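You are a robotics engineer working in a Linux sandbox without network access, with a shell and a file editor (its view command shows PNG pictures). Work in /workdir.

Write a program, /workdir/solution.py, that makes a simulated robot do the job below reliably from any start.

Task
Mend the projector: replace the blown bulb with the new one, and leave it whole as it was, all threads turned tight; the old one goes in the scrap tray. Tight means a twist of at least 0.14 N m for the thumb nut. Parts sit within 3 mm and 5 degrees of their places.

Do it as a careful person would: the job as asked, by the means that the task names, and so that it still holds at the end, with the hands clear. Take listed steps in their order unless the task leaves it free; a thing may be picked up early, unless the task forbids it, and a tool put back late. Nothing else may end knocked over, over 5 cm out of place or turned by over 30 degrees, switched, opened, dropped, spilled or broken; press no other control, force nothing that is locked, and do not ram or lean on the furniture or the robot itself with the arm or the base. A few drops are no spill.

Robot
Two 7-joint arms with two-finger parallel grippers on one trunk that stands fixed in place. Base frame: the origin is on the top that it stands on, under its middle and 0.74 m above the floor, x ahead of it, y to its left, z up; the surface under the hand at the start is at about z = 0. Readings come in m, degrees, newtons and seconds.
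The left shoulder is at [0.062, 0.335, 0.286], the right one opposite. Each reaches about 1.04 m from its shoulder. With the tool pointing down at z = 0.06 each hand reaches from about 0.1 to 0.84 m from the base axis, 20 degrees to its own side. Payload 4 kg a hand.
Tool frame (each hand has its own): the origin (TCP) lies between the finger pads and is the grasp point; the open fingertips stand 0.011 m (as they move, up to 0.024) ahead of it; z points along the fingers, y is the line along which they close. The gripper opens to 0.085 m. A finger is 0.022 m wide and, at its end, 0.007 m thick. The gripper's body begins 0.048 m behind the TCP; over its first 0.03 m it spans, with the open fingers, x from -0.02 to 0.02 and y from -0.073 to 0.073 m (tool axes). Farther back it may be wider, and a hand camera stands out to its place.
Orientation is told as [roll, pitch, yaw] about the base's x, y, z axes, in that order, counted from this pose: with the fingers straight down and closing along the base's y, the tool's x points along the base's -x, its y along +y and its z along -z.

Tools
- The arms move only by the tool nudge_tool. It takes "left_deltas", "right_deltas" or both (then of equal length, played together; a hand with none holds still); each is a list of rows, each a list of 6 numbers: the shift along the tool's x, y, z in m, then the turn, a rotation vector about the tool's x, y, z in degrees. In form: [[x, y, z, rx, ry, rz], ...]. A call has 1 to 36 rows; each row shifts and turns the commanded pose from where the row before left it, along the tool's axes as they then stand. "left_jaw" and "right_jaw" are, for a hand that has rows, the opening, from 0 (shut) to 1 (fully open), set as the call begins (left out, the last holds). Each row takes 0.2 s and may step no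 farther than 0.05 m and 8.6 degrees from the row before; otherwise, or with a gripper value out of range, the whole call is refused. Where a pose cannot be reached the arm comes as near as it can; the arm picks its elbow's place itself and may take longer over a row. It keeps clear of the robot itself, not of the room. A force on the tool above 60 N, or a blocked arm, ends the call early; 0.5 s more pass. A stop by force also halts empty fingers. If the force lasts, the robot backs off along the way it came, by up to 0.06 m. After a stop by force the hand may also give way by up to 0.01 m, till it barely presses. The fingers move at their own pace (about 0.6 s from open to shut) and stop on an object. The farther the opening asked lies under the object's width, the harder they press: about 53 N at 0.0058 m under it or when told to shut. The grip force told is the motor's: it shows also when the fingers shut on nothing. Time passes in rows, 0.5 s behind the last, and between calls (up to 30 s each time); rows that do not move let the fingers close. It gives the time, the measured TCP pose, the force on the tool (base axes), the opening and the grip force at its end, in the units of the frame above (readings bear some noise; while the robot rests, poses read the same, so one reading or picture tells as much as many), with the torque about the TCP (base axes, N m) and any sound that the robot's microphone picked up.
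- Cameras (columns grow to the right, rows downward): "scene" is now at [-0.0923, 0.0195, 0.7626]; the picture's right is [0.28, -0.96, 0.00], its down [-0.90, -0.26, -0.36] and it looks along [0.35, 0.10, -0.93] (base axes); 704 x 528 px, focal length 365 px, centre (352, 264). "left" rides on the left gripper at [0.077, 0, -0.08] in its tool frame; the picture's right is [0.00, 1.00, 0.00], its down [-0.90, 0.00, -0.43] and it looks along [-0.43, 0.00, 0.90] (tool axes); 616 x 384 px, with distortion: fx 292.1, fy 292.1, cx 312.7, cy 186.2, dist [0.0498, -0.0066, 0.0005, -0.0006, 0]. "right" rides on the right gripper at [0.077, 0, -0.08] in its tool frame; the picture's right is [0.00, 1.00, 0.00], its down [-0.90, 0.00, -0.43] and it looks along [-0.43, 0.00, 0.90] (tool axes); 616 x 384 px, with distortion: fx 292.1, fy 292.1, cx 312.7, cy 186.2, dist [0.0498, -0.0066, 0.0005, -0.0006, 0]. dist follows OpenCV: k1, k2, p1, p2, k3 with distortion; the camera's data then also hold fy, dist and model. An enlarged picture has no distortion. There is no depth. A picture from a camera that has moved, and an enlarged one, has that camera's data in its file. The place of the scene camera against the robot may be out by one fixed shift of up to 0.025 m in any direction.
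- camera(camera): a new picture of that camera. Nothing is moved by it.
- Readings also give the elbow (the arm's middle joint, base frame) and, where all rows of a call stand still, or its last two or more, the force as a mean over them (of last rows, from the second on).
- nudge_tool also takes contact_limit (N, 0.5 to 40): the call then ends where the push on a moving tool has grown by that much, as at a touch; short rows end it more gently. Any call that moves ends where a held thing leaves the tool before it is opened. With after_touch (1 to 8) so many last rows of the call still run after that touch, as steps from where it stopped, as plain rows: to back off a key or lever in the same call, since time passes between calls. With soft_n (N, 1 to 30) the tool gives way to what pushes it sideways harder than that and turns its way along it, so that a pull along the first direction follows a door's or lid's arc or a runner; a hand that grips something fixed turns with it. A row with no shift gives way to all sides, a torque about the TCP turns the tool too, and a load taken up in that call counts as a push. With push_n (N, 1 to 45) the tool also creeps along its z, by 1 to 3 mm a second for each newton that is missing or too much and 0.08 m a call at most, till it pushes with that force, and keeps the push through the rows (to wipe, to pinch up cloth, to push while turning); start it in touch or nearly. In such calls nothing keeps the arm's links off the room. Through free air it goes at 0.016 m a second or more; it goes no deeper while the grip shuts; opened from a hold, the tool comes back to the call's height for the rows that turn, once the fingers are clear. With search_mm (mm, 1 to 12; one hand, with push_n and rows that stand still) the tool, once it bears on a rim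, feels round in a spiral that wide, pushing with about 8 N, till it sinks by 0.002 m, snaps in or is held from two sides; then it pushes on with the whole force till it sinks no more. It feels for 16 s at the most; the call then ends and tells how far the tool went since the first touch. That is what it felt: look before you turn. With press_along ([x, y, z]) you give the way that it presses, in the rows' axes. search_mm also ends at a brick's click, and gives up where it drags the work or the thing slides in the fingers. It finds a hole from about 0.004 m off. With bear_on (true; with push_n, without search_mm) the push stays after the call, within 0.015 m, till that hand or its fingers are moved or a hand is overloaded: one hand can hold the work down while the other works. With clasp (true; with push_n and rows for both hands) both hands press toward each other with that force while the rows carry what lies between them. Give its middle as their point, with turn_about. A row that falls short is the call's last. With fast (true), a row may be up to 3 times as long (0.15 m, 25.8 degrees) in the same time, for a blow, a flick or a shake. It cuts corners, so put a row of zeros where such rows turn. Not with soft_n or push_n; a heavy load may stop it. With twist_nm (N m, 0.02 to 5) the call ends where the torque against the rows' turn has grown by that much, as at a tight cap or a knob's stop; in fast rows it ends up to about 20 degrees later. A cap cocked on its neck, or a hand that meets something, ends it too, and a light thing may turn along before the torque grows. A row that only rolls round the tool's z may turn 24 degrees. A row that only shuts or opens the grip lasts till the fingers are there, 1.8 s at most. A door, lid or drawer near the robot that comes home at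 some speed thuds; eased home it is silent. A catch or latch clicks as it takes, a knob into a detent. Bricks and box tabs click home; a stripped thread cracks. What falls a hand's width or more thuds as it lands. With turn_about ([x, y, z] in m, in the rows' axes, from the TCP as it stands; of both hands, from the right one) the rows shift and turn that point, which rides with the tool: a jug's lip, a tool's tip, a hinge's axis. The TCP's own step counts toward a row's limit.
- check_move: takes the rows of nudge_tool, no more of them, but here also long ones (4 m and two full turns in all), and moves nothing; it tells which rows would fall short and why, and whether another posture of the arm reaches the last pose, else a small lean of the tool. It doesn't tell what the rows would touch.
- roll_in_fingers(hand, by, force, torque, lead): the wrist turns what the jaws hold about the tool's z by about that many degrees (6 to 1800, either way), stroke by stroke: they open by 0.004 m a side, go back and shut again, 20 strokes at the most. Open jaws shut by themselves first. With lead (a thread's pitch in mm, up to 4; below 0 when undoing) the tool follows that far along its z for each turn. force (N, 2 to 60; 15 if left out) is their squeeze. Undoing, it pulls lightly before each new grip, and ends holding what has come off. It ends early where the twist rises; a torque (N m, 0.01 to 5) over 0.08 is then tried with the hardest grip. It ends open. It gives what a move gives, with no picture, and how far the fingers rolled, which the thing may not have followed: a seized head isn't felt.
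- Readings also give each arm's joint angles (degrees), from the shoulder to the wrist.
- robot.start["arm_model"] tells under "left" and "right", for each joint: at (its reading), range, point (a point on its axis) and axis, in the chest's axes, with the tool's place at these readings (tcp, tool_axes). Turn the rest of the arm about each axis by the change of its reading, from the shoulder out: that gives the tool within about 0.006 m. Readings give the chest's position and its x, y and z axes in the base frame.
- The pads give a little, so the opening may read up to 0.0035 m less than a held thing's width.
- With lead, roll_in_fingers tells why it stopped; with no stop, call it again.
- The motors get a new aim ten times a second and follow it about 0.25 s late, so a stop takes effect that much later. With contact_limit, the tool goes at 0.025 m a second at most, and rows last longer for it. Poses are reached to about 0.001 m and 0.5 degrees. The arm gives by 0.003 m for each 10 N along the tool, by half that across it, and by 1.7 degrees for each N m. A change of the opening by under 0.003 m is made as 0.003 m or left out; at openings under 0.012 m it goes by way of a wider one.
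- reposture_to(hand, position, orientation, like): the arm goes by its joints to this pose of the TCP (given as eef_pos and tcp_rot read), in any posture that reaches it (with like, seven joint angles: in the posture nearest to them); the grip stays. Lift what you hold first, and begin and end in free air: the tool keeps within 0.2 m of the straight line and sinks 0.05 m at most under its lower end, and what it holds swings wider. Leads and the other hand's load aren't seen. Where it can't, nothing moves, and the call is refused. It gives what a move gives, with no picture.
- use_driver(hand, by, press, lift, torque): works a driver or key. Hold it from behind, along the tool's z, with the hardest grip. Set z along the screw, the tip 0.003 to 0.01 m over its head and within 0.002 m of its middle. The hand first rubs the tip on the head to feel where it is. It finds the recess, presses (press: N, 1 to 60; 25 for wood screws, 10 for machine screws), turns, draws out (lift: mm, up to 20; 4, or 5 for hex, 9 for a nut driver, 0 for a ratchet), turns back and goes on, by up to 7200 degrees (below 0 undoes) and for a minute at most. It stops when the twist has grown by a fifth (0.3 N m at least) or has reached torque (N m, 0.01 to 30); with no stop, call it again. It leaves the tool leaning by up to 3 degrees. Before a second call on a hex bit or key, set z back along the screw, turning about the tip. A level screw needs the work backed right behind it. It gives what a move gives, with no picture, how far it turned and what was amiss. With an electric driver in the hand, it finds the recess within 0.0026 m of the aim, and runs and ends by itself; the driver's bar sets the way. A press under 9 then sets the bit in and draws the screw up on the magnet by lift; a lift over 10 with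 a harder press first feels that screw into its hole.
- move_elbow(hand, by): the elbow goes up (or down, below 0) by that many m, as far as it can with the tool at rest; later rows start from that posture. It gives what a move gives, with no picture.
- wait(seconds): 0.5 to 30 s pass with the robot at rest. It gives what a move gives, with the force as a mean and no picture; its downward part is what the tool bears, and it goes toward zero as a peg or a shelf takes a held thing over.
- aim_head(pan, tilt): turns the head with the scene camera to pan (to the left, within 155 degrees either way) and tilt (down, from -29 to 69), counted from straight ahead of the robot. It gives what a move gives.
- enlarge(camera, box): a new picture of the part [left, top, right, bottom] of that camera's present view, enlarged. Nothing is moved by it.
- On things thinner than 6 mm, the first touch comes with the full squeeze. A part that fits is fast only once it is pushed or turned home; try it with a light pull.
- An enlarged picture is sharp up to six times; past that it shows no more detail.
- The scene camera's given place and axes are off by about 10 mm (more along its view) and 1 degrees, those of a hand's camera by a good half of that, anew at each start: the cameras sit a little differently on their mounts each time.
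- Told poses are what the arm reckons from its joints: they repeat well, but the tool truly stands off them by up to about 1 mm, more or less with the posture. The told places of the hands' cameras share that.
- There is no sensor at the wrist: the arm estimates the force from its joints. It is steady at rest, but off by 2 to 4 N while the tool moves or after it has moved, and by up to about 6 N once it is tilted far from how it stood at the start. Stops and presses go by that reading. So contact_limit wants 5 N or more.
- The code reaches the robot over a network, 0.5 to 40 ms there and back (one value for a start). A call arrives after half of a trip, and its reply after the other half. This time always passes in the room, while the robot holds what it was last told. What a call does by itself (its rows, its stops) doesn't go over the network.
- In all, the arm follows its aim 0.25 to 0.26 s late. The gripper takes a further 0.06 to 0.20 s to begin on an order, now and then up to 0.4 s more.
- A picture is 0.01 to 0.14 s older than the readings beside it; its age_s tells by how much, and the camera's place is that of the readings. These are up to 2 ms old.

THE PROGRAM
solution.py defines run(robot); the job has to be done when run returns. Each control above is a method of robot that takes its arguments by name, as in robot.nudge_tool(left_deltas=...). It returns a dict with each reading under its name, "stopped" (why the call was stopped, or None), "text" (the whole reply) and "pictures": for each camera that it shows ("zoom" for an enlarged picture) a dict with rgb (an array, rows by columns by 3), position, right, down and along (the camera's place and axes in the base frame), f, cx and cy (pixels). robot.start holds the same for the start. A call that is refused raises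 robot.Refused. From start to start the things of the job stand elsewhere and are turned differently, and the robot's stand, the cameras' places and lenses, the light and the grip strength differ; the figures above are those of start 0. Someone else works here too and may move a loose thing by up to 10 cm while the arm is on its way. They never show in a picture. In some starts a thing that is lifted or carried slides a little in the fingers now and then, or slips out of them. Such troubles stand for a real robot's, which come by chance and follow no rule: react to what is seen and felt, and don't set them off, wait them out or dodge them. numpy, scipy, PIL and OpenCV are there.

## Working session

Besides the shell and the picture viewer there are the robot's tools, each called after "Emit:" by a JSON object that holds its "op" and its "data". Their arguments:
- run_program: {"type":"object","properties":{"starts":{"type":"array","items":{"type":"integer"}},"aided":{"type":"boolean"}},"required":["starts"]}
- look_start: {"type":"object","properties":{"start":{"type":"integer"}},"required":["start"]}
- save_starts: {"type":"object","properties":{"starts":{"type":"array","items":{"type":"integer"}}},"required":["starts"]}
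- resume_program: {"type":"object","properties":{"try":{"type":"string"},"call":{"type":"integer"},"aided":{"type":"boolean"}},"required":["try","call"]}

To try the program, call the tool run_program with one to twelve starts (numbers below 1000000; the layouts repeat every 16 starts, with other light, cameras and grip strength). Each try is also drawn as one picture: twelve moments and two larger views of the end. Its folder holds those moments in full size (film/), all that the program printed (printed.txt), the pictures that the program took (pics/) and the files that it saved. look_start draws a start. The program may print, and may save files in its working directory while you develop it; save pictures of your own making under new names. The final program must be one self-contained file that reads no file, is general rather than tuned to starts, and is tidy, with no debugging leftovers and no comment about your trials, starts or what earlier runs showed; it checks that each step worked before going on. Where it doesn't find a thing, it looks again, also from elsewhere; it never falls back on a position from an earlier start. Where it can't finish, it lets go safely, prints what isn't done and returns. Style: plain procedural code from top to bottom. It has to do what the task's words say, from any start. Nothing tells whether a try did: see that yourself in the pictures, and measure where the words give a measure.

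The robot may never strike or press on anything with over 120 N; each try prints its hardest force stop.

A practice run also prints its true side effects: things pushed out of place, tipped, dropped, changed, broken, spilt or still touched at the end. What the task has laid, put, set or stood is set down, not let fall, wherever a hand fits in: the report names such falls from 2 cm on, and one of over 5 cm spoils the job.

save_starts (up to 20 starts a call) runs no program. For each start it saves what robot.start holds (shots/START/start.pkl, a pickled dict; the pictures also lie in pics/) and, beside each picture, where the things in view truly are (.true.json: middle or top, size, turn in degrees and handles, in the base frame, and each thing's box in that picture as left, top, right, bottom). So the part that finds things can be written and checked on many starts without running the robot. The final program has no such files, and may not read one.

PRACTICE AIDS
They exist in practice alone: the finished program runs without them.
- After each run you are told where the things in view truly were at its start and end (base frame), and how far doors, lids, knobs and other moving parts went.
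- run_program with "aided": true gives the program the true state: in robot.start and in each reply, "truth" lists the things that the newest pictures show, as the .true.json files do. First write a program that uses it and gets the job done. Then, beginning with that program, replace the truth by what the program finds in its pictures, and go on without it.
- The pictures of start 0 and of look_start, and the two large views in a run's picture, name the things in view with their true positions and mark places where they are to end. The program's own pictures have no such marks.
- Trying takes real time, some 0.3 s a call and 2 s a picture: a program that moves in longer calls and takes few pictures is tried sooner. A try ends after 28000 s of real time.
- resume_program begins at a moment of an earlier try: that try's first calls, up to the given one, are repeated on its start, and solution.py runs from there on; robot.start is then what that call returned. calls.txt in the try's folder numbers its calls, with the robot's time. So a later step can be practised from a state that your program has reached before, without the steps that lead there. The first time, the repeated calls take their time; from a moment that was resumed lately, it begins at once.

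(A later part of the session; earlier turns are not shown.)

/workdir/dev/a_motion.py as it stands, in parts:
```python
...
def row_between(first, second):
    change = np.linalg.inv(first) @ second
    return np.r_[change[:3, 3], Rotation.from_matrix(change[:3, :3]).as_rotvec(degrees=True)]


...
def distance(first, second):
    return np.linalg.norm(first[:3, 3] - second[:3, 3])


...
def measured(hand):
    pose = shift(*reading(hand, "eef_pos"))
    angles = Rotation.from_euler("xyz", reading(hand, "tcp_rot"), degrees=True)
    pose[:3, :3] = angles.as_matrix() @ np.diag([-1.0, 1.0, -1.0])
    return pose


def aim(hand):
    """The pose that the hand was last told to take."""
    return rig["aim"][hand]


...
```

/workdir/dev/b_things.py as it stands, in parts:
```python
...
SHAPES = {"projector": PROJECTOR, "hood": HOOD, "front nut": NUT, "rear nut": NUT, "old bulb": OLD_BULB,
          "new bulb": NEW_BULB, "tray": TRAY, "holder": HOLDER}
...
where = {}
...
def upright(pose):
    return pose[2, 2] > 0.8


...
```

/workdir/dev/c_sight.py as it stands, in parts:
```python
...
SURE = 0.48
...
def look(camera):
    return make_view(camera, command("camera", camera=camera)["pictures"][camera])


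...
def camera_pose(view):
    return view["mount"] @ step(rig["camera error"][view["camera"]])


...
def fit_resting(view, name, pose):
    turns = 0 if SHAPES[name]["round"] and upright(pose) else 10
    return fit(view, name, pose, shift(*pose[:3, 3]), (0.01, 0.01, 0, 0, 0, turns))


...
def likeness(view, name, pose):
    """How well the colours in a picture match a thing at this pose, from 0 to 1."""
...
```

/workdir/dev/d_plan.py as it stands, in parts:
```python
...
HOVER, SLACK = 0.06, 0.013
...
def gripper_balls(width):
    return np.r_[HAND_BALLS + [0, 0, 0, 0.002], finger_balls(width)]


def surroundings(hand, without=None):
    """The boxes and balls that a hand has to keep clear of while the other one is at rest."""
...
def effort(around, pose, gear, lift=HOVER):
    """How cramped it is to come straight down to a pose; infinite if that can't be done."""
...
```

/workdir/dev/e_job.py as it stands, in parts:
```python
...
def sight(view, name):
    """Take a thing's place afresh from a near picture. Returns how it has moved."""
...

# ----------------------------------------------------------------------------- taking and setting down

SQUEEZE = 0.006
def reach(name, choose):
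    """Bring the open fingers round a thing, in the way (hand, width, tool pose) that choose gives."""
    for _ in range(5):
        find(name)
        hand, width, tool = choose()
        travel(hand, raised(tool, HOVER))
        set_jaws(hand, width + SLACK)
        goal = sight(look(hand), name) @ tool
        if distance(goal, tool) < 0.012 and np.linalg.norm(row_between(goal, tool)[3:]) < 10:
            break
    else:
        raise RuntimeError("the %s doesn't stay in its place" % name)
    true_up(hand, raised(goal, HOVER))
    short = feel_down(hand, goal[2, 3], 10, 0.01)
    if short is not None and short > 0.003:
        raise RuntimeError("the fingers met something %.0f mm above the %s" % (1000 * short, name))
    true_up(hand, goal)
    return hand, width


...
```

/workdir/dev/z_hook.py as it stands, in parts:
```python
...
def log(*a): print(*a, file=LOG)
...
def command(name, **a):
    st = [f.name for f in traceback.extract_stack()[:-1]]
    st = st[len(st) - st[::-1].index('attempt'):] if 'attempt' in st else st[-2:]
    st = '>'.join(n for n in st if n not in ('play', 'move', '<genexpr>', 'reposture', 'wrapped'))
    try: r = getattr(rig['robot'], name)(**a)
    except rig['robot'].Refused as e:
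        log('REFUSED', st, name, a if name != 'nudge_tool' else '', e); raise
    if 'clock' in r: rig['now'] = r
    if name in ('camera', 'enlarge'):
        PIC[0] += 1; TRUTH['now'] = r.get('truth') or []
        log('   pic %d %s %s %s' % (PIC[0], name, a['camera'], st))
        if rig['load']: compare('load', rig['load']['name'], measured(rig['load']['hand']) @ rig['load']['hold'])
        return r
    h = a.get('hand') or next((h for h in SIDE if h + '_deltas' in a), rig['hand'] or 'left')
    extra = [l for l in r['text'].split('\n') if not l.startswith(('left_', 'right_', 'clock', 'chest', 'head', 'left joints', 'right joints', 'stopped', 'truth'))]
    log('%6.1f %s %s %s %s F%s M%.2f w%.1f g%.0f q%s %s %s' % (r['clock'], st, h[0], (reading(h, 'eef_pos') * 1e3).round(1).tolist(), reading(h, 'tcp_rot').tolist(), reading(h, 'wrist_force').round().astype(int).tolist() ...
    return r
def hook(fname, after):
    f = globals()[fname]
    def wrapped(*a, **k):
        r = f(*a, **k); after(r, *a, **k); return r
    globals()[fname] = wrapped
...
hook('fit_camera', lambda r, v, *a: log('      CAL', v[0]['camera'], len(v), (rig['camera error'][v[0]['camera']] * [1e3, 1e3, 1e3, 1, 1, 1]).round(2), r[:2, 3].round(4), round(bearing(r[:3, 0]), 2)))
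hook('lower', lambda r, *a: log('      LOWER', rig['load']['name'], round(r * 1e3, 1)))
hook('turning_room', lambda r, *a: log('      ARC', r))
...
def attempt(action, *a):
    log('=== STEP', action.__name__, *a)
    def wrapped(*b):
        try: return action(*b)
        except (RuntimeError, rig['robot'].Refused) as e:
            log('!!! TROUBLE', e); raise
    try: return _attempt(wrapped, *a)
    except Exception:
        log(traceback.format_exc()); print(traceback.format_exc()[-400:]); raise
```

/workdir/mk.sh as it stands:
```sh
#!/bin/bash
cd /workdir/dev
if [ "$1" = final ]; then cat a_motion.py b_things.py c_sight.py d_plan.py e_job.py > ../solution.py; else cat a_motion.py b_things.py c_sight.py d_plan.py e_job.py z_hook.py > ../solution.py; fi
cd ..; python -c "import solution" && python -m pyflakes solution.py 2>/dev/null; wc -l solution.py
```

Emit:
{"op": "run_program", "data": {"starts": [2,3,5,6], "aided": true}}

```text
start 2: the program crashed; ended at 103 s after 60 calls; force stops 0; side effects: proj lamp is still touched; picture: runs/015_start2/film.png
truly, at the start (base frame, m): lamp hood middle [0.15, 0.135, 0.113], turned 90.0 degrees; new bulb middle [0.3, 0.177, 0.013], turned 114.0 degrees; thumb nut middle [0.17, 0.09, 0.155], turned 90.0 degrees; thumb nut middle [0.13, 0.18, 0.155], turned 90.0 degrees; proj scrap top [0.064, -0.166, 0.004], turned 99.0 degrees; slide projector middle [0.15, 0.086, 0.08], turned 90.0 degrees
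truly, at the end (base frame, m): lamp hood middle [0.15, 0.135, 0.113], turned 90.0 degrees; new bulb middle [0.301, 0.176, 0.073], turned 30.0 degrees; thumb nut middle [0.17, 0.09, 0.155], turned 90.0 degrees; thumb nut middle [0.13, 0.18, 0.155], turned 90.0 degrees; proj scrap top [0.064, -0.166, 0.004], turned 99.0 degrees; slide projector middle [0.15, 0.086, 0.08], turned 90.0 degrees; bulb holder middle [0.16, 0.345, 0.009], turned 90.0 degrees; scrap tray middle [0.064, -0.166, 0.014], turned 99.0 degrees
                 ~~~~~^^^^^^^^^^
  File "solution.py", line 1256, in bring
    _, goal = best_goal(surroundings(hand, name), name, load["width"], load["hold"], goals(name))
                                                                                     ~~~~~^^^^^^
  File "solution.py", line 1002, in to_table
    if not upright(where[name]):
                   ~~~~~^^^^^^
KeyError: 'new bulb'

Traceback (most recent call last):
  File "solution.py", line 1576, in run
    if not attempt(action, *arguments):
           ~~~~~~~^^^^^^^^^^^^^^^^^^^^
  File "solution.py", line 1640, in attempt
    try: return _attempt(wrapped, *a)
                ~~~~~~~~^^^^^^^^^^^^^
  File "solution.py", line 1541, in attempt
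    action(*arguments)
    ~~~~~~^^^^^^^^^^^^
  File "solution.py", line 1637, in wrapped
    try: return action(*b)
                ~~~~~~^^^^
  File "solution.py", line 1317, in stand_up
    set_on_table()
    ~~~~~~~~~~~~^^
  File "solution.py", line 1302, in set_on_table
    goal, view = bring(to_table)
                 ~~~~~^^^^^^^^^^
  File "solution.py", line 1256, in bring
    _, goal = best_goal(surroundings(hand, name), name, load["width"], load["hold"], goals(name))
                                                                                     ~~~~~^^^^^^
  File "solution.py", line 1002, in to_table
    if not upright(where[name]):
                   ~~~~~^^^^^^
KeyError: 'new bulb'

start 3: the program crashed; ended at 105 s after 57 calls; force stops 0; side effects: proj lamp is still touched; picture: runs/015_start3/film.png
truly, at the start (base frame, m): lamp hood middle [0.15, -0.035, 0.113], turned -90.0 degrees; new bulb middle [0.234, -0.215, 0.013], turned -104.0 degrees; thumb nut middle [0.13, 0.01, 0.155], turned -90.0 degrees; thumb nut middle [0.17, -0.08, 0.155], turned -90.0 degrees; proj scrap top [0.276, 0.303, 0.004], turned -79.0 degrees; leaflet middle [0.431, -0.133, 0.133], turned -103.0 degrees; slide projector middle [0.15, 0.014, 0.08], turned -90.0 degrees; scrap tray middle [0.276, 0.303, 0.014], turned -79.0 degrees
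truly, at the end (base frame, m): lamp hood middle [0.15, -0.035, 0.113], turned -90.0 degrees; new bulb middle [0.233, -0.215, 0.072], turned -167.0 degrees; thumb nut middle [0.13, 0.01, 0.155], turned -90.0 degrees; thumb nut middle [0.17, -0.08, 0.155], turned -90.0 degrees; proj scrap top [0.276, 0.303, 0.004], turned -79.0 degrees; bulb holder middle [0.14, -0.245, 0.009], turned -90.0 degrees; leaflet middle [0.431, -0.133, 0.133], turned -103.0 degrees; slide projector middle [0.15, 0.014, 0.08], turned -90.0 degrees
                 ~~~~~^^^^^^^^^^
  File "solution.py", line 1256, in bring
    _, goal = best_goal(surroundings(hand, name), name, load["width"], load["hold"], goals(name))
                                                                                     ~~~~~^^^^^^
  File "solution.py", line 1002, in to_table
    if not upright(where[name]):
                   ~~~~~^^^^^^
KeyError: 'new bulb'

Traceback (most recent call last):
  File "solution.py", line 1576, in run
    if not attempt(action, *arguments):
           ~~~~~~~^^^^^^^^^^^^^^^^^^^^
  File "solution.py", line 1640, in attempt
    try: return _attempt(wrapped, *a)
                ~~~~~~~~^^^^^^^^^^^^^
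  File "solution.py", line 1541, in attempt
    action(*arguments)
    ~~~~~~^^^^^^^^^^^^
  File "solution.py", line 1637, in wrapped
    try: return action(*b)
                ~~~~~~^^^^
  File "solution.py", line 1317, in stand_up
    set_on_table()
    ~~~~~~~~~~~~^^
  File "solution.py", line 1302, in set_on_table
    goal, view = bring(to_table)
                 ~~~~~^^^^^^^^^^
  File "solution.py", line 1256, in bring
    _, goal = best_goal(surroundings(hand, name), name, load["width"], load["hold"], goals(name))
                                                                                     ~~~~~^^^^^^
  File "solution.py", line 1002, in to_table
    if not upright(where[name]):
                   ~~~~~^^^^^^
KeyError: 'new bulb'

start 5: the program crashed; ended at 114 s after 66 calls; force stops 0; side effects: proj lamp is still touched; picture: runs/015_start5/film.png
truly, at the start (base frame, m): lamp hood middle [0.15, 0.135, 0.113], turned 90.0 degrees; new bulb middle [0.229, 0.41, 0.013], turned 51.0 degrees; thumb nut middle [0.17, 0.09, 0.155], turned 90.0 degrees; thumb nut middle [0.13, 0.18, 0.155], turned 90.0 degrees; proj scrap top [0.214, -0.192, 0.004], turned 82.0 degrees
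truly, at the end (base frame, m): lamp hood middle [0.15, 0.135, 0.113], turned 90.0 degrees; new bulb middle [0.253, 0.467, 0.072], turned 137.0 degrees; thumb nut middle [0.17, 0.09, 0.155], turned 90.0 degrees; thumb nut middle [0.13, 0.18, 0.155], turned 90.0 degrees; proj scrap top [0.214, -0.192, 0.004], turned 82.0 degrees; bulb holder middle [0.16, 0.345, 0.009], turned 90.0 degrees; slide projector middle [0.15, 0.086, 0.08], turned 90.0 degrees
Trouble: the new bulb isn't where it was
                 ~~~~~^^^^^^^^^^
  File "solution.py", line 1256, in bring
    _, goal = best_goal(surroundings(hand, name), name, load["width"], load["hold"], goals(name))
                                                                                     ~~~~~^^^^^^
  File "solution.py", line 1002, in to_table
    if not upright(where[name]):
                   ~~~~~^^^^^^
KeyError: 'new bulb'

Traceback (most recent call last):
  File "solution.py", line 1576, in run
    if not attempt(action, *arguments):
           ~~~~~~~^^^^^^^^^^^^^^^^^^^^
  File "solution.py", line 1640, in attempt
    try: return _attempt(wrapped, *a)
                ~~~~~~~~^^^^^^^^^^^^^
  File "solution.py", line 1541, in attempt
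    action(*arguments)
    ~~~~~~^^^^^^^^^^^^
  File "solution.py", line 1637, in wrapped
    try: return action(*b)
                ~~~~~~^^^^
  File "solution.py", line 1317, in stand_up
    set_on_table()
    ~~~~~~~~~~~~^^
  File "solution.py", line 1302, in set_on_table
    goal, view = bring(to_table)
                 ~~~~~^^^^^^^^^^
  File "solution.py", line 1256, in bring
    _, goal = best_goal(surroundings(hand, name), name, load["width"], load["hold"], goals(name))
                                                                                     ~~~~~^^^^^^
  File "solution.py", line 1002, in to_table
    if not upright(where[name]):
                   ~~~~~^^^^^^
KeyError: 'new bulb'

start 6: the program crashed; ended at 107 s after 57 calls; force stops 0; side effects: proj lamp is still touched; picture: runs/015_start6/film.png
truly, at the start (base frame, m): lamp hood middle [0.15, -0.035, 0.113], turned -90.0 degrees; new bulb middle [0.273, -0.112, 0.013], turned 177.0 degrees; thumb nut middle [0.13, 0.01, 0.155], turned -90.0 degrees; thumb nut middle [0.17, -0.08, 0.155], turned -90.0 degrees; proj scrap top [0.307, 0.287, 0.004], turned -82.0 degrees; leaflet middle [0.475, -0.151, 0.133], turned -79.0 degrees; scrap tray middle [0.307, 0.287, 0.014], turned -82.0 degrees; slide projector middle [0.15, 0.014, 0.08], turned -90.0 degrees; bulb holder middle [0.14, -0.245, 0.009], turned -90.0 degrees
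truly, at the end (base frame, m): lamp hood middle [0.15, -0.035, 0.113], turned -90.0 degrees; new bulb middle [0.273, -0.113, 0.073], turned 102.0 degrees; thumb nut middle [0.13, 0.01, 0.155], turned -90.0 degrees; thumb nut middle [0.17, -0.08, 0.155], turned -90.0 degrees; proj scrap top [0.307, 0.287, 0.004], turned -82.0 degrees; slide projector middle [0.15, 0.014, 0.08], turned -90.0 degrees; leaflet middle [0.475, -0.151, 0.133], turned -79.0 degrees; bulb holder middle [0.14, -0.245, 0.009], turned -90.0 degrees; scrap tray middle [0.307, 0.287, 0.014], turned -82.0 degrees
                 ~~~~~^^^^^^^^^^
  File "solution.py", line 1256, in bring
    _, goal = best_goal(surroundings(hand, name), name, load["width"], load["hold"], goals(name))
                                                                                     ~~~~~^^^^^^
  File "solution.py", line 1002, in to_table
    if not upright(where[name]):
                   ~~~~~^^^^^^
KeyError: 'new bulb'

Traceback (most recent call last):
  File "solution.py", line 1576, in run
    if not attempt(action, *arguments):
           ~~~~~~~^^^^^^^^^^^^^^^^^^^^
  File "solution.py", line 1640, in attempt
    try: return _attempt(wrapped, *a)
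                ~~~~~~~~^^^^^^^^^^^^^
  File "solution.py", line 1541, in attempt
    action(*arguments)
    ~~~~~~^^^^^^^^^^^^
  File "solution.py", line 1637, in wrapped
    try: return action(*b)
                ~~~~~~^^^^
  File "solution.py", line 1317, in stand_up
    set_on_table()
    ~~~~~~~~~~~~^^
  File "solution.py", line 1302, in set_on_table
    goal, view = bring(to_table)
                 ~~~~~^^^^^^^^^^
  File "solution.py", line 1256, in bring
    _, goal = best_goal(surroundings(hand, name), name, load["width"], load["hold"], goals(name))
                                                                                     ~~~~~^^^^^^
  File "solution.py", line 1002, in to_table
    if not upright(where[name]):
                   ~~~~~^^^^^^
KeyError: 'new bulb'
```

```bash
cd /workdir; ls runs/015_start5; cut -c1-210 runs/015_start5/log.txt; grep -h -E "CAL|TRUE|sight" runs/015_start[236]/log.txt | cut -c1-170
```

```text
calls.txt
film
film.png
log.txt
pics
printed.txt
solution.py
=== STEP survey
   9.1 survey l [370.2, 329.8, 599.9] [0.2, 20.1, -179.9] F[-2, -2, -2] M0.25 w85.3 g0 q[1, -7, 1, 60, 0, 106, 0]  
   pic 1 camera left survey>look
  10.0 survey l [420.1, 330.5, 599.6] [0.3, 20.0, -179.8] F[-1, -1, -1] M0.11 w85.3 g0 q[1, 0, 2, 54, 0, 106, 0]  
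  17.7 survey r [369.6, -330.3, 599.7] [-0.1, 20.2, -180.0] F[1, 2, 1] M0.02 w85.3 g0 q[0, -7, 1, 60, 0, 106, 0]  
   pic 2 camera right survey>look
  18.7 survey r [419.8, -330.3, 600.0] [0.0, 19.8, -179.9] F[-1, 0, 0] M0.05 w85.3 g0 q[0, 0, 1, 54, 0, 106, 0]  
  19.8 survey l [419.8, 330.2, 599.6] [0.3, 20.1, -179.8] F[-1, -1, 0] M0.10 w85.3 g0 q[1, 0, 2, 55, 0, 106, 0]  
   pic 3 camera left survey>look
   pic 4 camera right survey>look
   pic 5 camera scene survey>look
      seek projector left [ 0.154  0.144 -0.   ]
   pic 6 enlarge left survey>seek>look_closer
      seek tray left [ 0.216 -0.185  0.014]
   pic 7 enlarge left survey>seek>look_closer
      seek holder left [0.165 0.353 0.009]
   pic 8 enlarge left survey>seek>look_closer
      seek new bulb left [0.237 0.42  0.012]
      TRUE seek new bulb true-mine mm [ -7.6 -10.    0.5] yaw 51.0 tilt 90 mine yaw 51 tilt 90
      seek projector scene [ 0.148  0.108 -0.   ]
=== STEP calibrate left
  25.1 calibrate>travel l [355.7, 130.4, 415.0] [7.4, 6.9, -166.0] F[-2, -2, -1] M0.05 w85.3 g0 q[17, -1, -16, 89, 0, 82, -47]  
  28.2 calibrate>travel l [152.7, 99.3, 234.6] [0.1, 0.2, -153.2] F[-2, -1, 0] M0.19 w85.3 g0 q[66, -3, -2, 124, 0, 59, -95]  
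   pic 9 camera left calibrate>look
  33.2 calibrate>travel l [154.2, 189.1, 300.3] [0.0, 0.1, 139.0] F[0, 0, -2] M-0.01 w85.3 g0 q[54, -19, -1, 122, 0, 76, -14]  
   pic 10 camera left calibrate>look
  36.9 calibrate>travel l [152.7, 98.5, 300.0] [0.0, 0.1, 71.9] F[-1, 0, 0] M-0.09 w85.3 g0 q[68, -7, 0, 114, 0, 73, 40]  
   pic 11 camera left calibrate>look
  41.8 calibrate>travel l [154.3, 189.2, 235.0] [-0.2, 0.0, 3.8] F[-2, -1, 0] M0.12 w85.3 g0 q[57, -15, 1, 133, 0, 62, 120]  
   pic 12 camera left calibrate>look
      CAL left 4 [ 6.21  4.6   5.07 -0.37  0.07 -0.51] [0.1494 0.1358] -90.15
=== STEP calibrate right
  46.7 calibrate>travel>retire>travel l [336.0, 184.1, 419.7] [-8.9, 5.1, 91.4] F[-1, -2, -2] M0.10 w85.3 g0 q[32, -8, 3, 94, 0, 84, 60]  
  50.4 calibrate>travel>retire>travel l [420.0, 330.6, 599.9] [-0.2, 19.8, 179.8] F[-1, -1, -2] M0.12 w85.3 g0 q[11, 0, 12, 54, 0, 106, 0]  
  53.7 calibrate>travel r [403.3, -53.1, 423.0] [7.3, 6.7, -93.1] F[0, 0, 0] M0.03 w85.3 g0 q[37, 10, -3, 74, 0, 85, 47]  
  56.8 calibrate>travel r [149.3, 90.6, 235.1] [0.0, 0.0, -7.0] F[0, 1, 1] M0.07 w85.3 g0 q[76, 20, -3, 95, 1, 64, 94]  
   pic 13 camera right calibrate>look
  63.0 calibrate>travel r [217.0, 26.6, 338.1] [10.0, -19.8, -97.6] F[0, 2, 2] M-0.02 w85.3 g0 q[76, 24, 0, 75, 12, 100, 9]  
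  64.6 calibrate>travel r [149.6, 181.3, 299.8] [0.2, -0.3, -85.1] F[0, 0, 0] M0.00 w85.3 g0 q[79, 30, -2, 68, 1, 83, 14]  
   pic 14 camera right calibrate>look
  68.3 calibrate>travel r [149.0, 90.7, 299.7] [-0.1, 0.1, -142.0] F[0, 1, 1] M0.02 w85.3 g0 q[77, 17, -1, 87, 0, 75, -40]  
   pic 15 camera right calibrate>look
  72.0 calibrate>travel r [150.1, 180.4, 234.9] [0.1, -0.1, 165.1] F[0, 0, 1] M0.09 w85.3 g0 q[80, 32, 0, 77, 0, 72, -94]  
   pic 16 camera right calibrate>look
      CAL right 4 [ 0.83  4.95 -2.58 -0.25  0.48  0.31] [0.1505 0.1347] -89.74
=== STEP survey
  76.4 survey>retire>travel r [427.0, -22.7, 433.9] [-7.4, 6.5, 172.1] F[0, 1, 1] M-0.04 w85.3 g0 q[41, 16, 2, 65, -1, 89, -47]  
  79.5 survey>retire>travel r [420.0, -330.3, 600.1] [-0.1, 20.2, 179.7] F[-1, 3, 1] M-0.17 w85.3 g0 q[10, -1, 11, 55, 0, 106, 0]  
  80.7 survey l [370.1, 330.4, 600.1] [-0.2, 20.2, 179.8] F[-1, -1, -2] M0.07 w85.3 g0 q[1, -7, 1, 60, 0, 106, 0]  
   pic 17 camera left survey>look
  81.7 survey l [420.2, 329.7, 599.5] [0.0, 19.9, 179.9] F[-2, -2, -2] M0.28 w85.3 g0 q[1, 0, 2, 54, 0, 106, 0]  
  82.9 survey r [369.8, -330.2, 600.0] [-0.1, 20.2, 179.7] F[0, 0, 2] M0.01 w85.3 g0 q[0, -7, 1, 60, 0, 106, 0]  
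   pic 18 camera right survey>look
  83.8 survey r [420.3, -329.8, 600.1] [-0.1, 20.0, 179.7] F[-2, 2, 0] M-0.11 w85.3 g0 q[1, 0, 1, 54, 0, 106, 0]  
  84.8 survey l [420.2, 329.9, 600.0] [0.0, 20.1, 179.9] F[-2, -2, -2] M0.26 w85.3 g0 q[1, 0, 2, 54, 0, 106, 0]  
   pic 19 camera left survey>look
   pic 20 camera right survey>look
   pic 21 camera scene survey>look
      seek projector left [ 0.147  0.135 -0.   ]
   pic 22 enlarge left survey>seek>look_closer
      seek tray left [ 0.212 -0.192  0.014]
   pic 23 enlarge left survey>seek>look_closer
      seek holder left [0.157 0.344 0.009]
   pic 24 enlarge left survey>seek>look_closer
      seek new bulb left [0.227 0.411 0.012]
      TRUE seek new bulb true-mine mm [ 1.7 -1.3  0.5] yaw 51.0 tilt 90 mine yaw 52 tilt 90
      seek projector scene [ 0.154  0.144 -0.   ]
=== STEP stand_up new bulb
  91.7 stand_up>pick_up>reach>travel l [433.0, 432.2, 296.3] [3.9, -5.1, -156.9] F[-1, -1, -2] M-0.10 w85.3 g0 q[-18, 15, 2, 91, -5, 79, -3]  
  94.0 stand_up>pick_up>reach>travel l [225.5, 409.3, 88.8] [0.1, -30.2, -128.2] F[-2, 0, -2] M0.03 w85.3 g0 q[-38, 30, 1, 128, -9, 52, -6]  
  95.3 stand_up>pick_up>reach>set_jaws l [225.2, 409.1, 88.6] [0.1, -30.2, -128.2] F[-2, 0, -1] M0.01 w37.5 g0 q[-37, 30, 1, 128, -9, 52, -6]  
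   pic 25 camera left stand_up>pick_up>reach>look
!!! TROUBLE the new bulb isn't where it was
  96.9 recover l [225.2, 409.1, 88.6] [0.1, -30.2, -128.2] F[-2, 0, -2] M0.02 w37.5 g0 q[-37, 30, 1, 128, -9, 52, -6]  
   pic 26 camera left stand_up>find>viewpoints>look
      seek new bulb left None
  99.8 stand_up>find>viewpoints>travel l [227.7, 411.2, 250.4] [0.1, 0.3, -135.1] F[-2, 0, -1] M-0.07 w37.5 g0 q[-26, -14, 0, 129, 0, 64, -19]  
   pic 27 camera left stand_up>find>viewpoints>look
      seek new bulb left [0.254 0.468 0.013]
      TRUE seek new bulb true-mine mm [-1.2 -1.4  0.5] yaw 144.0 tilt 90 mine yaw 54 tilt 90
 104.7 stand_up>pick_up>reach>travel l [252.6, 466.1, 89.1] [0.3, -30.2, -126.0] F[-2, -1, -3] M0.15 w37.5 g0 q[-42, 34, 1, 118, -7, 58, -5]  
 105.4 stand_up>pick_up>reach>set_jaws l [252.3, 466.2, 88.9] [0.2, -30.1, -126.0] F[-2, -1, -3] M0.14 w37.5 g0 q[-42, 34, 1, 118, -7, 58, -5]  
   pic 28 camera left stand_up>pick_up>reach>look
      sight new bulb moved [ 0.   0.4  1.4  0.4  0.  -0. ] like 0.73
      TRUE sight new bulb true-mine mm [-0.7 -0.   0.5] yaw 144.0 tilt 90 mine yaw 54 tilt 90
 106.4 stand_up>pick_up>reach>true_up l [252.8, 464.5, 90.1] [-0.1, -29.6, -125.8] F[-2, -1, -1] M0.17 w37.5 g0 q[-42, 34, 1, 118, -7, 58, -6]  
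 109.3 stand_up>pick_up>reach>feel_down l [252.1, 464.8, 29.2] [-0.1, -29.8, -125.8] F[-1, -1, -1] M-0.03 w37.5 g0 q[-42, 42, 1, 119, -8, 48, -4]  
 110.0 stand_up>pick_up>reach>true_up l [252.0, 464.9, 29.7] [-0.2, -30.1, -126.1] F[-2, -2, 1] M-0.03 w37.5 g0 q[-42, 43, 1, 119, -8, 49, -4]  
 111.2 stand_up>pick_up>grasp>set_jaws l [252.0, 465.1, 29.7] [-0.2, -30.1, -126.1] F[-1, -2, 0] M-0.02 w24.8 g26 q[-42, 43, 1, 119, -8, 48, -4]  
 112.3 stand_up>pick_up>lift l [252.0, 465.3, 44.8] [-0.2, -30.1, -126.1] F[-2, -1, -1] M0.02 w24.8 g25 q[-42, 40, 1, 119, -8, 51, -4]  
 113.6 stand_up>pick_up>lift l [252.4, 464.8, 89.6] [-0.2, -30.0, -126.1] F[-3, -1, -3] M0.00 w24.8 g25 q[-41, 34, 2, 118, -7, 58, -5]  
Traceback (most recent call last):
  File "solution.py", line 1640, in attempt
    try: return _attempt(wrapped, *a)
                ~~~~~~~~^^^^^^^^^^^^^
  File "solution.py", line 1541, in attempt
    action(*arguments)
    ~~~~~~^^^^^^^^^^^^
  File "solution.py", line 1637, in wrapped
    try: return action(*b)
                ~~~~~~^^^^
  File "solution.py", line 1317, in stand_up
    set_on_table()
    ~~~~~~~~~~~~^^
  File "solution.py", line 1302, in set_on_table
    goal, view = bring(to_table)
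                 ~~~~~^^^^^^^^^^
  File "solution.py", line 1256, in bring
    _, goal = best_goal(surroundings(hand, name), name, load["width"], load["hold"], goals(name))
                                                                                     ~~~~~^^^^^^
  File "solution.py", line 1002, in to_table
    if not upright(where[name]):
                   ~~~~~^^^^^^
KeyError: 'new bulb'

      TRUE seek new bulb true-mine mm [-1.3  6.3  0.5] yaw 114.0 tilt 90 mine yaw 114 tilt 90
      CAL left 4 [-2.54 -0.08 -9.65 -0.38 -0.56 -0.25] [0.149  0.1354] -89.69
      CAL right 4 [3.8  4.38 4.4  0.18 0.46 0.3 ] [0.1506 0.1348] -89.99
      TRUE seek new bulb true-mine mm [ 3.9 -0.4  0.5] yaw 114.0 tilt 90 mine yaw 114 tilt 90
      sight new bulb moved [ 0.   4.6  2.4  0.9  0.  -0. ] like 0.83
      TRUE sight new bulb true-mine mm [-1.3 -0.1  0.5] yaw 114.0 tilt 90 mine yaw 113 tilt 90
      TRUE seek new bulb true-mine mm [4.4 6.  0.5] yaw -104.0 tilt 90 mine yaw -104 tilt 90
      CAL left 4 [ 3.53 -3.58 -1.29 -0.21 -0.27  0.44] [ 0.1484 -0.0351] 89.87
      CAL right 4 [-4.92  9.79 13.4  -0.86 -0.05  0.31] [ 0.1503 -0.0353] 90.11
      TRUE seek new bulb true-mine mm [7.8 4.7 0.5] yaw -104.0 tilt 90 mine yaw -104 tilt 90
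      sight new bulb moved [ 0.  -5.5  5.5  0.   0.  -0. ] like 0.78
      TRUE sight new bulb true-mine mm [1.1 0.7 0.5] yaw -104.0 tilt 90 mine yaw -104 tilt 90
      TRUE seek new bulb true-mine mm [ 5.  11.2  0.5] yaw 177.0 tilt 90 mine yaw 178 tilt 90
      CAL left 4 [-2.69 -0.36  7.37 -0.37 -0.13 -0.7 ] [ 0.1507 -0.0356] 90.2
      CAL right 4 [-4.91 -0.79  0.57 -0.14 -0.04 -0.52] [ 0.1492 -0.0346] 90.49
      TRUE seek new bulb true-mine mm [2.4 3.4 0.5] yaw 177.0 tilt 90 mine yaw 179 tilt 90
      sight new bulb moved [ 0.   3.   1.9  2.  -0.  -0. ] like 0.87
      TRUE sight new bulb true-mine mm [0.5 0.5 0.5] yaw 177.0 tilt 90 mine yaw 177 tilt 90
```

```bash
cd /workdir; python - <<'E'
s=open('dev/d_plan.py').read()
s=s.replace('    if not upright(where[name]):\n        for cost, lying','    if SHAPES[name]["round"]:\n        for cost, lying')
open('dev/d_plan.py','w').write(s)
s=open('dev/e_job.py').read()
s=s.replace('''        goal = sight(look(hand), name) @ tool
        if distance(goal, tool) < 0.012 and np.linalg.norm(row_between(goal, tool)[3:]) < 10:
            break
''','''        view = look(hand)
        goal = sight(view, name) @ tool
        review(view)
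        if (distance(goal, tool) < 0.015 and np.linalg.norm(row_between(goal, tool)[3:]) < 10
                and effort(surroundings(hand, name), goal, gripper_balls(width + SLACK)) < np.inf):
            break
''')
s=s.replace('''# ----------------------------------------------------------------------------- taking and setting down
''','''def review(view):
    """Refine the places of the tray and the holder, where a picture shows them from near."""
    for name in {"tray", "holder"} & set(where):
        if distance(camera_pose(view), where[name]) < 0.35:
            pose = fit_resting(view, name, where[name])
            if likeness(view, name, pose) > SURE:
                where[name] = pose


# ----------------------------------------------------------------------------- taking and setting down
''')
open('dev/e_job.py','w').write(s)
s=open('dev/z_hook.py').read()
s=s.replace("print(traceback.format_exc()[-400:]); raise","print(traceback.format_exc()[-250:]); raise SystemExit(0)")
s=s.replace("""    log('%6.1f %s %s %s %s F""","""    log('%6.1f %s %s %s %s F""").replace("hook('lower',","""def _err(r, h, *a, **k): log('                err', (row_between(aim(h), measured(h)) * [1e3, 1e3, 1e3, 1, 1, 1]).round(1).tolist())
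hook('play', _err); hook('reposture', _err)
hook('lower',""")
open('dev/z_hook.py','w').write(s)
E
./mk.sh
```

```text
1656 solution.py
```

Emit:
{"op": "run_program", "data": {"starts": [2,3,5,6], "aided": true}}

```text
start 2: the program ran to its end; ended at 170 s after 98 calls; force stops 0; side effects: none; picture: runs/016_start2/film.png
truly, at the start (base frame, m): lamp hood middle [0.15, 0.135, 0.113], turned 90.0 degrees; new bulb middle [0.3, 0.177, 0.013], turned 114.0 degrees; thumb nut middle [0.17, 0.09, 0.155], turned 90.0 degrees; thumb nut middle [0.13, 0.18, 0.155], turned 90.0 degrees; proj scrap top [0.064, -0.166, 0.004], turned 99.0 degrees; slide projector middle [0.15, 0.086, 0.08], turned 90.0 degrees
truly, at the end (base frame, m): lamp hood middle [0.15, 0.135, 0.113], turned 90.0 degrees; new bulb middle [0.299, 0.31, 0.03], turned -69.0 degrees; thumb nut middle [0.17, 0.09, 0.155], turned 90.0 degrees; thumb nut middle [0.13, 0.18, 0.155], turned 90.0 degrees; proj scrap top [0.064, -0.166, 0.004], turned 99.0 degrees
Trouble: the new bulb isn't where it was
Trouble: the new bulb isn't where it was
Trouble: no hand has room to turn the front nut
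Trouble: no hand has room to turn the front nut
Trouble: no hand has room to turn the front nut
Trouble: no hand has room to turn the front nut
Trouble: no hand has room to turn the front nut
Trouble: no hand has room to turn the front nut
Trouble: no hand has room to turn the front nut
Trouble: no hand has room to turn the front nut
Not done: take the front nut off; take the rear nut off; take the hood off; lay the old bulb in the tray; push the new bulb in; put the hood on; put the front nut on; turn the front nut tight; put the rear nut on; turn the rear nut tight

start 3: the program ran to its end; ended at 600 s after 321 calls; force stops 0; side effects: none; picture: runs/016_start3/film.png
truly, at the start (base frame, m): lamp hood middle [0.15, -0.035, 0.113], turned -90.0 degrees; new bulb middle [0.234, -0.215, 0.013], turned -104.0 degrees; thumb nut middle [0.13, 0.01, 0.155], turned -90.0 degrees; thumb nut middle [0.17, -0.08, 0.155], turned -90.0 degrees; proj scrap top [0.276, 0.303, 0.004], turned -79.0 degrees; leaflet middle [0.431, -0.133, 0.133], turned -103.0 degrees; slide projector middle [0.15, 0.014, 0.08], turned -90.0 degrees; scrap tray middle [0.276, 0.303, 0.014], turned -79.0 degrees
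truly, at the end (base frame, m): lamp hood middle [0.15, -0.035, 0.113], turned -91.0 degrees; new bulb middle [0.302, -0.44, 0.03], turned 106.0 degrees; thumb nut middle [0.48, 0.221, 0.008], turned -45.0 degrees; thumb nut middle [0.33, 0.131, 0.008], turned 31.0 degrees; proj scrap top [0.276, 0.303, 0.004], turned -79.0 degrees
Trouble: it found no way there; nothing moved
Trouble: it found no way there; nothing moved
Trouble: the left hand stopped: stopped in row 4 (left hand): the held thing left the tool; the commanded pose is now the measured one
Trouble: the fingers met something 40 mm above the old bulb
Trouble: the fingers met something 40 mm above the old bulb
Trouble: the fingers met something 40 mm above the old bulb
Trouble: the fingers met something 40 mm above the old bulb
Trouble: the fingers met something 40 mm above the old bulb
Trouble: the fingers met something 40 mm above the old bulb
Trouble: the fingers met something 40 mm above the old bulb
Trouble: the fingers met something 40 mm above the old bulb
Not done: lay the old bulb in the tray; push the new bulb in; put the hood on; put the front nut on; turn the front nut tight; put the rear nut on; turn the rear nut tight

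start 5: the program ran to its end; ended at 1723 s after 1182 calls; force stops 0; side effects: none; picture: runs/016_start5/film.png
truly, at the start (base frame, m): lamp hood middle [0.15, 0.135, 0.113], turned 90.0 degrees; new bulb middle [0.229, 0.41, 0.013], turned 51.0 degrees; thumb nut middle [0.17, 0.09, 0.155], turned 90.0 degrees; thumb nut middle [0.13, 0.18, 0.155], turned 90.0 degrees; proj scrap top [0.214, -0.192, 0.004], turned 82.0 degrees
truly, at the end (base frame, m): lamp hood middle [0.15, 0.135, 0.113], turned 90.0 degrees; new bulb middle [0.15, 0.143, 0.108], turned 16.0 degrees; thumb nut middle [0.17, 0.09, 0.155], turned 97.0 degrees; thumb nut middle [0.13, 0.18, 0.155], turned 23.0 degrees; blown bulb middle [0.22, -0.191, 0.017], turned 110.0 degrees; proj scrap top [0.214, -0.192, 0.004], turned 82.0 degrees
Trouble: it found no way there; nothing moved
Trouble: it found no way there; nothing moved
Trouble: it found no way there; nothing moved
The projector is mended.

start 6: the program ran to its end; ended at 1375 s after 711 calls; force stops 0; side effects: none; picture: runs/016_start6/film.png
truly, at the start (base frame, m): lamp hood middle [0.15, -0.035, 0.113], turned -90.0 degrees; new bulb middle [0.273, -0.112, 0.013], turned 177.0 degrees; thumb nut middle [0.13, 0.01, 0.155], turned -90.0 degrees; thumb nut middle [0.17, -0.08, 0.155], turned -90.0 degrees; proj scrap top [0.307, 0.287, 0.004], turned -82.0 degrees; leaflet middle [0.475, -0.151, 0.133], turned -79.0 degrees; scrap tray middle [0.307, 0.287, 0.014], turned -82.0 degrees; slide projector middle [0.15, 0.014, 0.08], turned -90.0 degrees; bulb holder middle [0.14, -0.245, 0.009], turned -90.0 degrees
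truly, at the end (base frame, m): lamp hood middle [0.15, -0.035, 0.113], turned -90.0 degrees; thumb nut middle [0.13, 0.01, 0.155], turned -133.0 degrees; thumb nut middle [0.17, -0.08, 0.155], turned -138.0 degrees; blown bulb middle [0.315, 0.297, 0.016], turned -70.0 degrees; proj scrap top [0.307, 0.287, 0.004], turned -82.0 degrees
Trouble: the old bulb isn't where it was
Trouble: the right hand stopped: stopped in row 1 (right hand): it sank and bears again, or is held from two sides; the commanded pose is now the measured one
Trouble: the right hand stopped: stopped in row 1 (right hand): it sank and bears again, or is held from two sides; the commanded pose is now the measured one
Trouble: the right hand stopped: stopped in row 1 (right hand): it sank and bears again, or is held from two sides; the commanded pose is now the measured one
Trouble: the left hand stopped: stopped in row 1 (left hand): it sank and bears again, or is held from two sides; the commanded pose is now the measured one
The projector is mended.
```

```bash
cd /workdir; ls runs | tail -5; sed -n '/STEP stand_up/,$p' runs/016_start2/log.txt | grep -v '^ *err' | cut -c1-200 | head -60; echo; grep -h REFUSED runs/016_*/log.txt | cut -c1-330
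```

```text
015_start6
016_start2
016_start3
016_start5
016_start6
=== STEP stand_up new bulb
  91.3 stand_up>pick_up>reach>travel r [300.5, 167.8, 88.8] [0.1, -29.9, 114.1] F[0, -1, 2] M-0.01 w85.2 g0 q[49, 41, 0, 101, -50, 36, -74]  
  92.6 stand_up>pick_up>reach>set_jaws r [300.6, 167.9, 88.9] [0.1, -29.9, 114.1] F[0, -1, 2] M-0.04 w37.6 g0 q[49, 41, 0, 101, -50, 36, -74]  
   pic 27 camera right stand_up>pick_up>reach>look
!!! TROUBLE the new bulb isn't where it was
  94.2 recover r [300.6, 167.9, 88.9] [0.1, -29.9, 114.1] F[0, -1, 2] M-0.03 w37.6 g0 q[49, 41, 0, 101, -50, 36, -74]  
  95.2 recover r [300.5, 167.7, 108.5] [0.1, -29.9, 114.2] F[0, -2, 1] M-0.13 w37.6 g0 q[50, 39, 1, 100, -49, 38, -77]  
  96.0 recover r [300.1, 167.6, 129.7] [0.1, -29.9, 114.1] F[0, -2, -1] M-0.13 w37.6 g0 q[51, 36, 2, 100, -47, 40, -80]  
  97.0 recover r [300.8, 167.3, 148.9] [0.1, -29.8, 114.1] F[1, -1, 1] M-0.05 w37.6 g0 q[52, 35, 3, 99, -45, 43, -82]  
   pic 28 camera right stand_up>find>viewpoints>look
      seek new bulb right None
 100.2 stand_up>find>viewpoints>travel r [295.9, 177.9, 250.4] [0.0, 0.0, 180.0] F[1, -1, 0] M0.02 w37.6 g0 q[65, 37, 0, 65, 0, 78, -65]  
   pic 29 camera right stand_up>find>viewpoints>look
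      seek new bulb right [0.313 0.079 0.013]
      TRUE seek new bulb true-mine mm [-0.9  0.5  0.5] yaw -161.0 tilt 90 mine yaw 110 tilt 90
 106.6 stand_up>pick_up>reach>travel r [317.0, 69.1, 89.5] [0.1, -30.1, 109.7] F[0, -2, 1] M-0.12 w37.6 g0 q[38, 35, -1, 115, -58, 33, -59]  
 107.3 stand_up>pick_up>reach>set_jaws r [316.8, 69.1, 89.2] [0.1, -30.0, 109.8] F[0, -1, 1] M-0.09 w37.6 g0 q[38, 35, -1, 115, -58, 33, -59]  
   pic 30 camera right stand_up>pick_up>reach>look
      sight new bulb moved [ 0.   0.7 -0.1  0.5 -0.  -0. ] like 0.82
      TRUE sight new bulb true-mine mm [-1.5  0.2  0.5] yaw -161.0 tilt 90 mine yaw 109 tilt 90
 108.3 stand_up>pick_up>reach>true_up r [317.3, 69.1, 89.1] [0.1, -30.0, 109.3] F[0, -1, 1] M-0.13 w37.6 g0 q[38, 35, -1, 115, -58, 33, -59]  
 111.2 stand_up>pick_up>reach>feel_down r [317.0, 69.0, 29.4] [0.1, -30.0, 109.3] F[0, -2, 2] M-0.11 w37.6 g0 q[34, 44, -7, 116, -69, 25, -45]  
 111.9 stand_up>pick_up>reach>true_up r [317.4, 70.1, 29.3] [0.1, -30.0, 109.3] F[0, -2, 2] M-0.06 w37.6 g0 q[34, 44, -7, 116, -68, 25, -45]  
 113.5 stand_up>pick_up>grasp>set_jaws r [317.2, 69.6, 29.0] [0.1, -30.0, 109.3] F[0, -2, 2] M0.02 w24.5 g29 q[34, 44, -7, 116, -69, 25, -45]  
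 114.6 stand_up>pick_up>lift r [317.1, 69.9, 44.3] [0.0, -30.0, 109.3] F[1, -3, 0] M-0.09 w24.5 g28 q[36, 42, -5, 116, -66, 27, -49]  
 115.8 stand_up>pick_up>lift r [317.0, 68.9, 88.9] [0.0, -30.0, 109.3] F[-1, -1, 2] M-0.13 w24.5 g28 q[39, 35, -1, 115, -58, 33, -59]  
 119.5 stand_up>set_on_table>bring>travel r [317.2, 68.5, 189.5] [0.2, -30.1, 109.4] F[0, -2, 1] M-0.14 w24.5 g29 q[39, 24, 0, 109, -42, 45, -80]  
 127.5 stand_up>set_on_table>bring>travel r [303.3, 293.8, 100.8] [-0.4, 60.1, -80.4] F[1, -2, 2] M-0.13 w24.5 g28 q[49, 53, -3, 103, 65, -44, -24]  
   pic 31 camera right stand_up>set_on_table>bring>look
      TRUE load new bulb true-mine mm [-0.5 -0.1 -1. ] yaw -69.0 tilt 0 mine yaw -80 tilt 0
 128.3 stand_up>set_on_table>lower>true_up r [302.2, 293.7, 100.2] [0.7, 60.0, -79.5] F[0, -2, 1] M-0.12 w24.5 g29 q[49, 52, -3, 104, 64, -44, -23]  
 130.6 stand_up>set_on_table>lower>feel_down r [302.3, 293.8, 55.7] [0.6, 60.0, -79.6] F[0, -3, 2] M-0.14 w24.5 g29 q[49, 58, -3, 103, 60, -47, -17]  
 131.4 stand_up>set_on_table>lower>true_up r [302.8, 293.8, 56.6] [0.0, 60.1, -80.0] F[-1, -3, 2] M-0.29 w24.5 g29 q[49, 58, -3, 102, 60, -47, -18]  
 134.2 stand_up>set_on_table>lower>feel_down r [303.1, 293.9, 41.6] [-0.1, 60.4, -80.1] F[0, -2, 3] M-0.16 w24.5 g28 q[49, 60, -2, 102, 59, -48, -16] STOP stopped in row 11 (right hand): the force on 
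      LOWER new bulb 0.8
 135.3 stand_up>set_on_table>let_go>set_jaws r [303.1, 294.0, 41.6] [-0.3, 59.9, -80.3] F[0, -2, 2] M-0.18 w38.4 g0 q[49, 60, -2, 102, 60, -48, -17]  
 136.6 stand_up>set_on_table>let_go r [303.4, 293.5, 101.6] [-0.4, 59.8, -80.4] F[0, -2, 1] M-0.25 w38.4 g0 q[48, 52, -4, 103, 65, -44, -24]  
   pic 32 camera right stand_up>set_on_table>look
!!! TROUBLE the new bulb isn't where it was
 138.2 recover r [303.0, 293.8, 101.4] [-0.3, 59.9, -80.3] F[0, -2, 0] M-0.27 w38.4 g0 q[48, 52, -4, 103, 65, -44, -24]  
 139.1 recover r [303.2, 293.6, 121.3] [-0.3, 59.8, -80.3] F[0, -3, 1] M-0.26 w38.4 g0 q[48, 50, -4, 103, 67, -43, -27]  
   pic 33 camera right stand_up>find>viewpoints>look
      seek new bulb right None
 143.8 stand_up>find>viewpoints>travel>retire>travel r [735.2, -102.7, 398.4] [30.8, 43.1, -133.6] F[0, -1, -1] M0.19 w38.4 g0 q[23, 25, -3, 79, 34, 31, -14]  
 148.2 stand_up>find>viewpoints>travel>retire>travel r [419.4, -329.9, 600.2] [0.2, 20.0, 179.8] F[1, -1, -1] M0.12 w38.4 g0 q[2, 0, 2, 54, 0, 106, 0]  
 150.6 stand_up>find>viewpoints>travel l [408.0, 316.3, 424.0] [0.4, 10.1, -179.7] F[0, 0, 2] M0.22 w85.2 g0 q[1, -3, -1, 88, 0, 84, -2]  
 152.8 stand_up>find>viewpoints>travel l [300.3, 309.8, 249.5] [0.2, 0.1, 179.9] F[0, -1, 1] M0.11 w85.2 g0 q[1, -5, -3, 123, 0, 62, -4]  
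   pic 34 camera left stand_up>find>viewpoints>look
      seek new bulb left [0.166 0.084 0.178]
      TRUE seek new bulb true-mine mm [ 132.7  225.6 -148. ] yaw -69.0 tilt 0 mine yaw 0 tilt 0
=== STEP take_nut_off front nut
!!! TROUBLE no hand has room to turn the front nut
 154.6 recover l [300.6, 309.8, 249.8] [0.2, 0.1, 179.9] F[0, -1, 1] M0.11 w85.2 g0 q[1, -5, -3, 123, 0, 62, -4]  
!!! TROUBLE no hand has room to turn the front nut
 156.2 recover l [300.6, 309.8, 249.8] [0.2, 0.1, 179.9] F[0, -1, 1] M0.11 w85.2 g0 q[1, -5, -3, 123, 0, 62, -4]  
!!! TROUBLE no hand has room to turn the front nut
 157.7 recover l [300.6, 309.8, 249.8] [0.2, 0.1, 179.9] F[0, -1, 1] M0.12 w85.2 g0 q[1, -5, -3, 123, 0, 62, -4]  
!!! TROUBLE no hand has room to turn the front nut
 159.2 recover l [300.6, 309.8, 249.8] [0.2, 0.1, 179.9] F[0, -1, 1] M0.11 w85.2 g0 q[1, -5, -3, 123, 0, 62, -4]  
!!! TROUBLE no hand has room to turn the front nut

REFUSED stand_up>set_on_table>bring>travel reposture_to {'hand': 'left', 'position': [0.5371, 0.2384, 0.1384], 'orientation': [16.82, 61.18, 105.82], 'like': [-20.3, 53.7, 0.0, 90.1, -55.5, 80.6, 137.7]} it found no way there; nothing moved
REFUSED recover>set_on_table>bring>travel reposture_to {'hand': 'left', 'position': [0.5143, 0.2211, 0.1913], 'orientation': [9.07, 79.85, 88.66], 'like': [-20.5, 59.3, 0.0, 85.2, -58.6, 98.8, 148.1]} it found no way there; nothing moved
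REFUSED stand_up>set_on_table>bring>travel reposture_to {'hand': 'right', 'position': [0.4968, 0.365, 0.27], 'orientation': [-0.22, -58.69, 99.83], 'like': [42.1, 55.6, 0.0, 51.6, -63.4, 53.7, -90.9]} it found no way there; nothing moved
REFUSED recover>set_on_table>bring>travel reposture_to {'hand': 'right', 'position': [0.3076, 0.2976, 0.1045], 'orientation': [0.23, -45.3, 119.84], 'like': [50.7, 53.2, 0.0, 80.3, -63.0, 48.4, -65.7]} it found no way there; nothing moved
REFUSED recover>set_on_table>bring>travel reposture_to {'hand': 'right', 'position': [0.3114, 0.2409, 0.1045], 'orientation': [0.23, -45.3, 139.84], 'like': [45.6, 57.0, 0.0, 70.9, -50.2, 67.2, -58.8]} it found no way there; nothing moved
```

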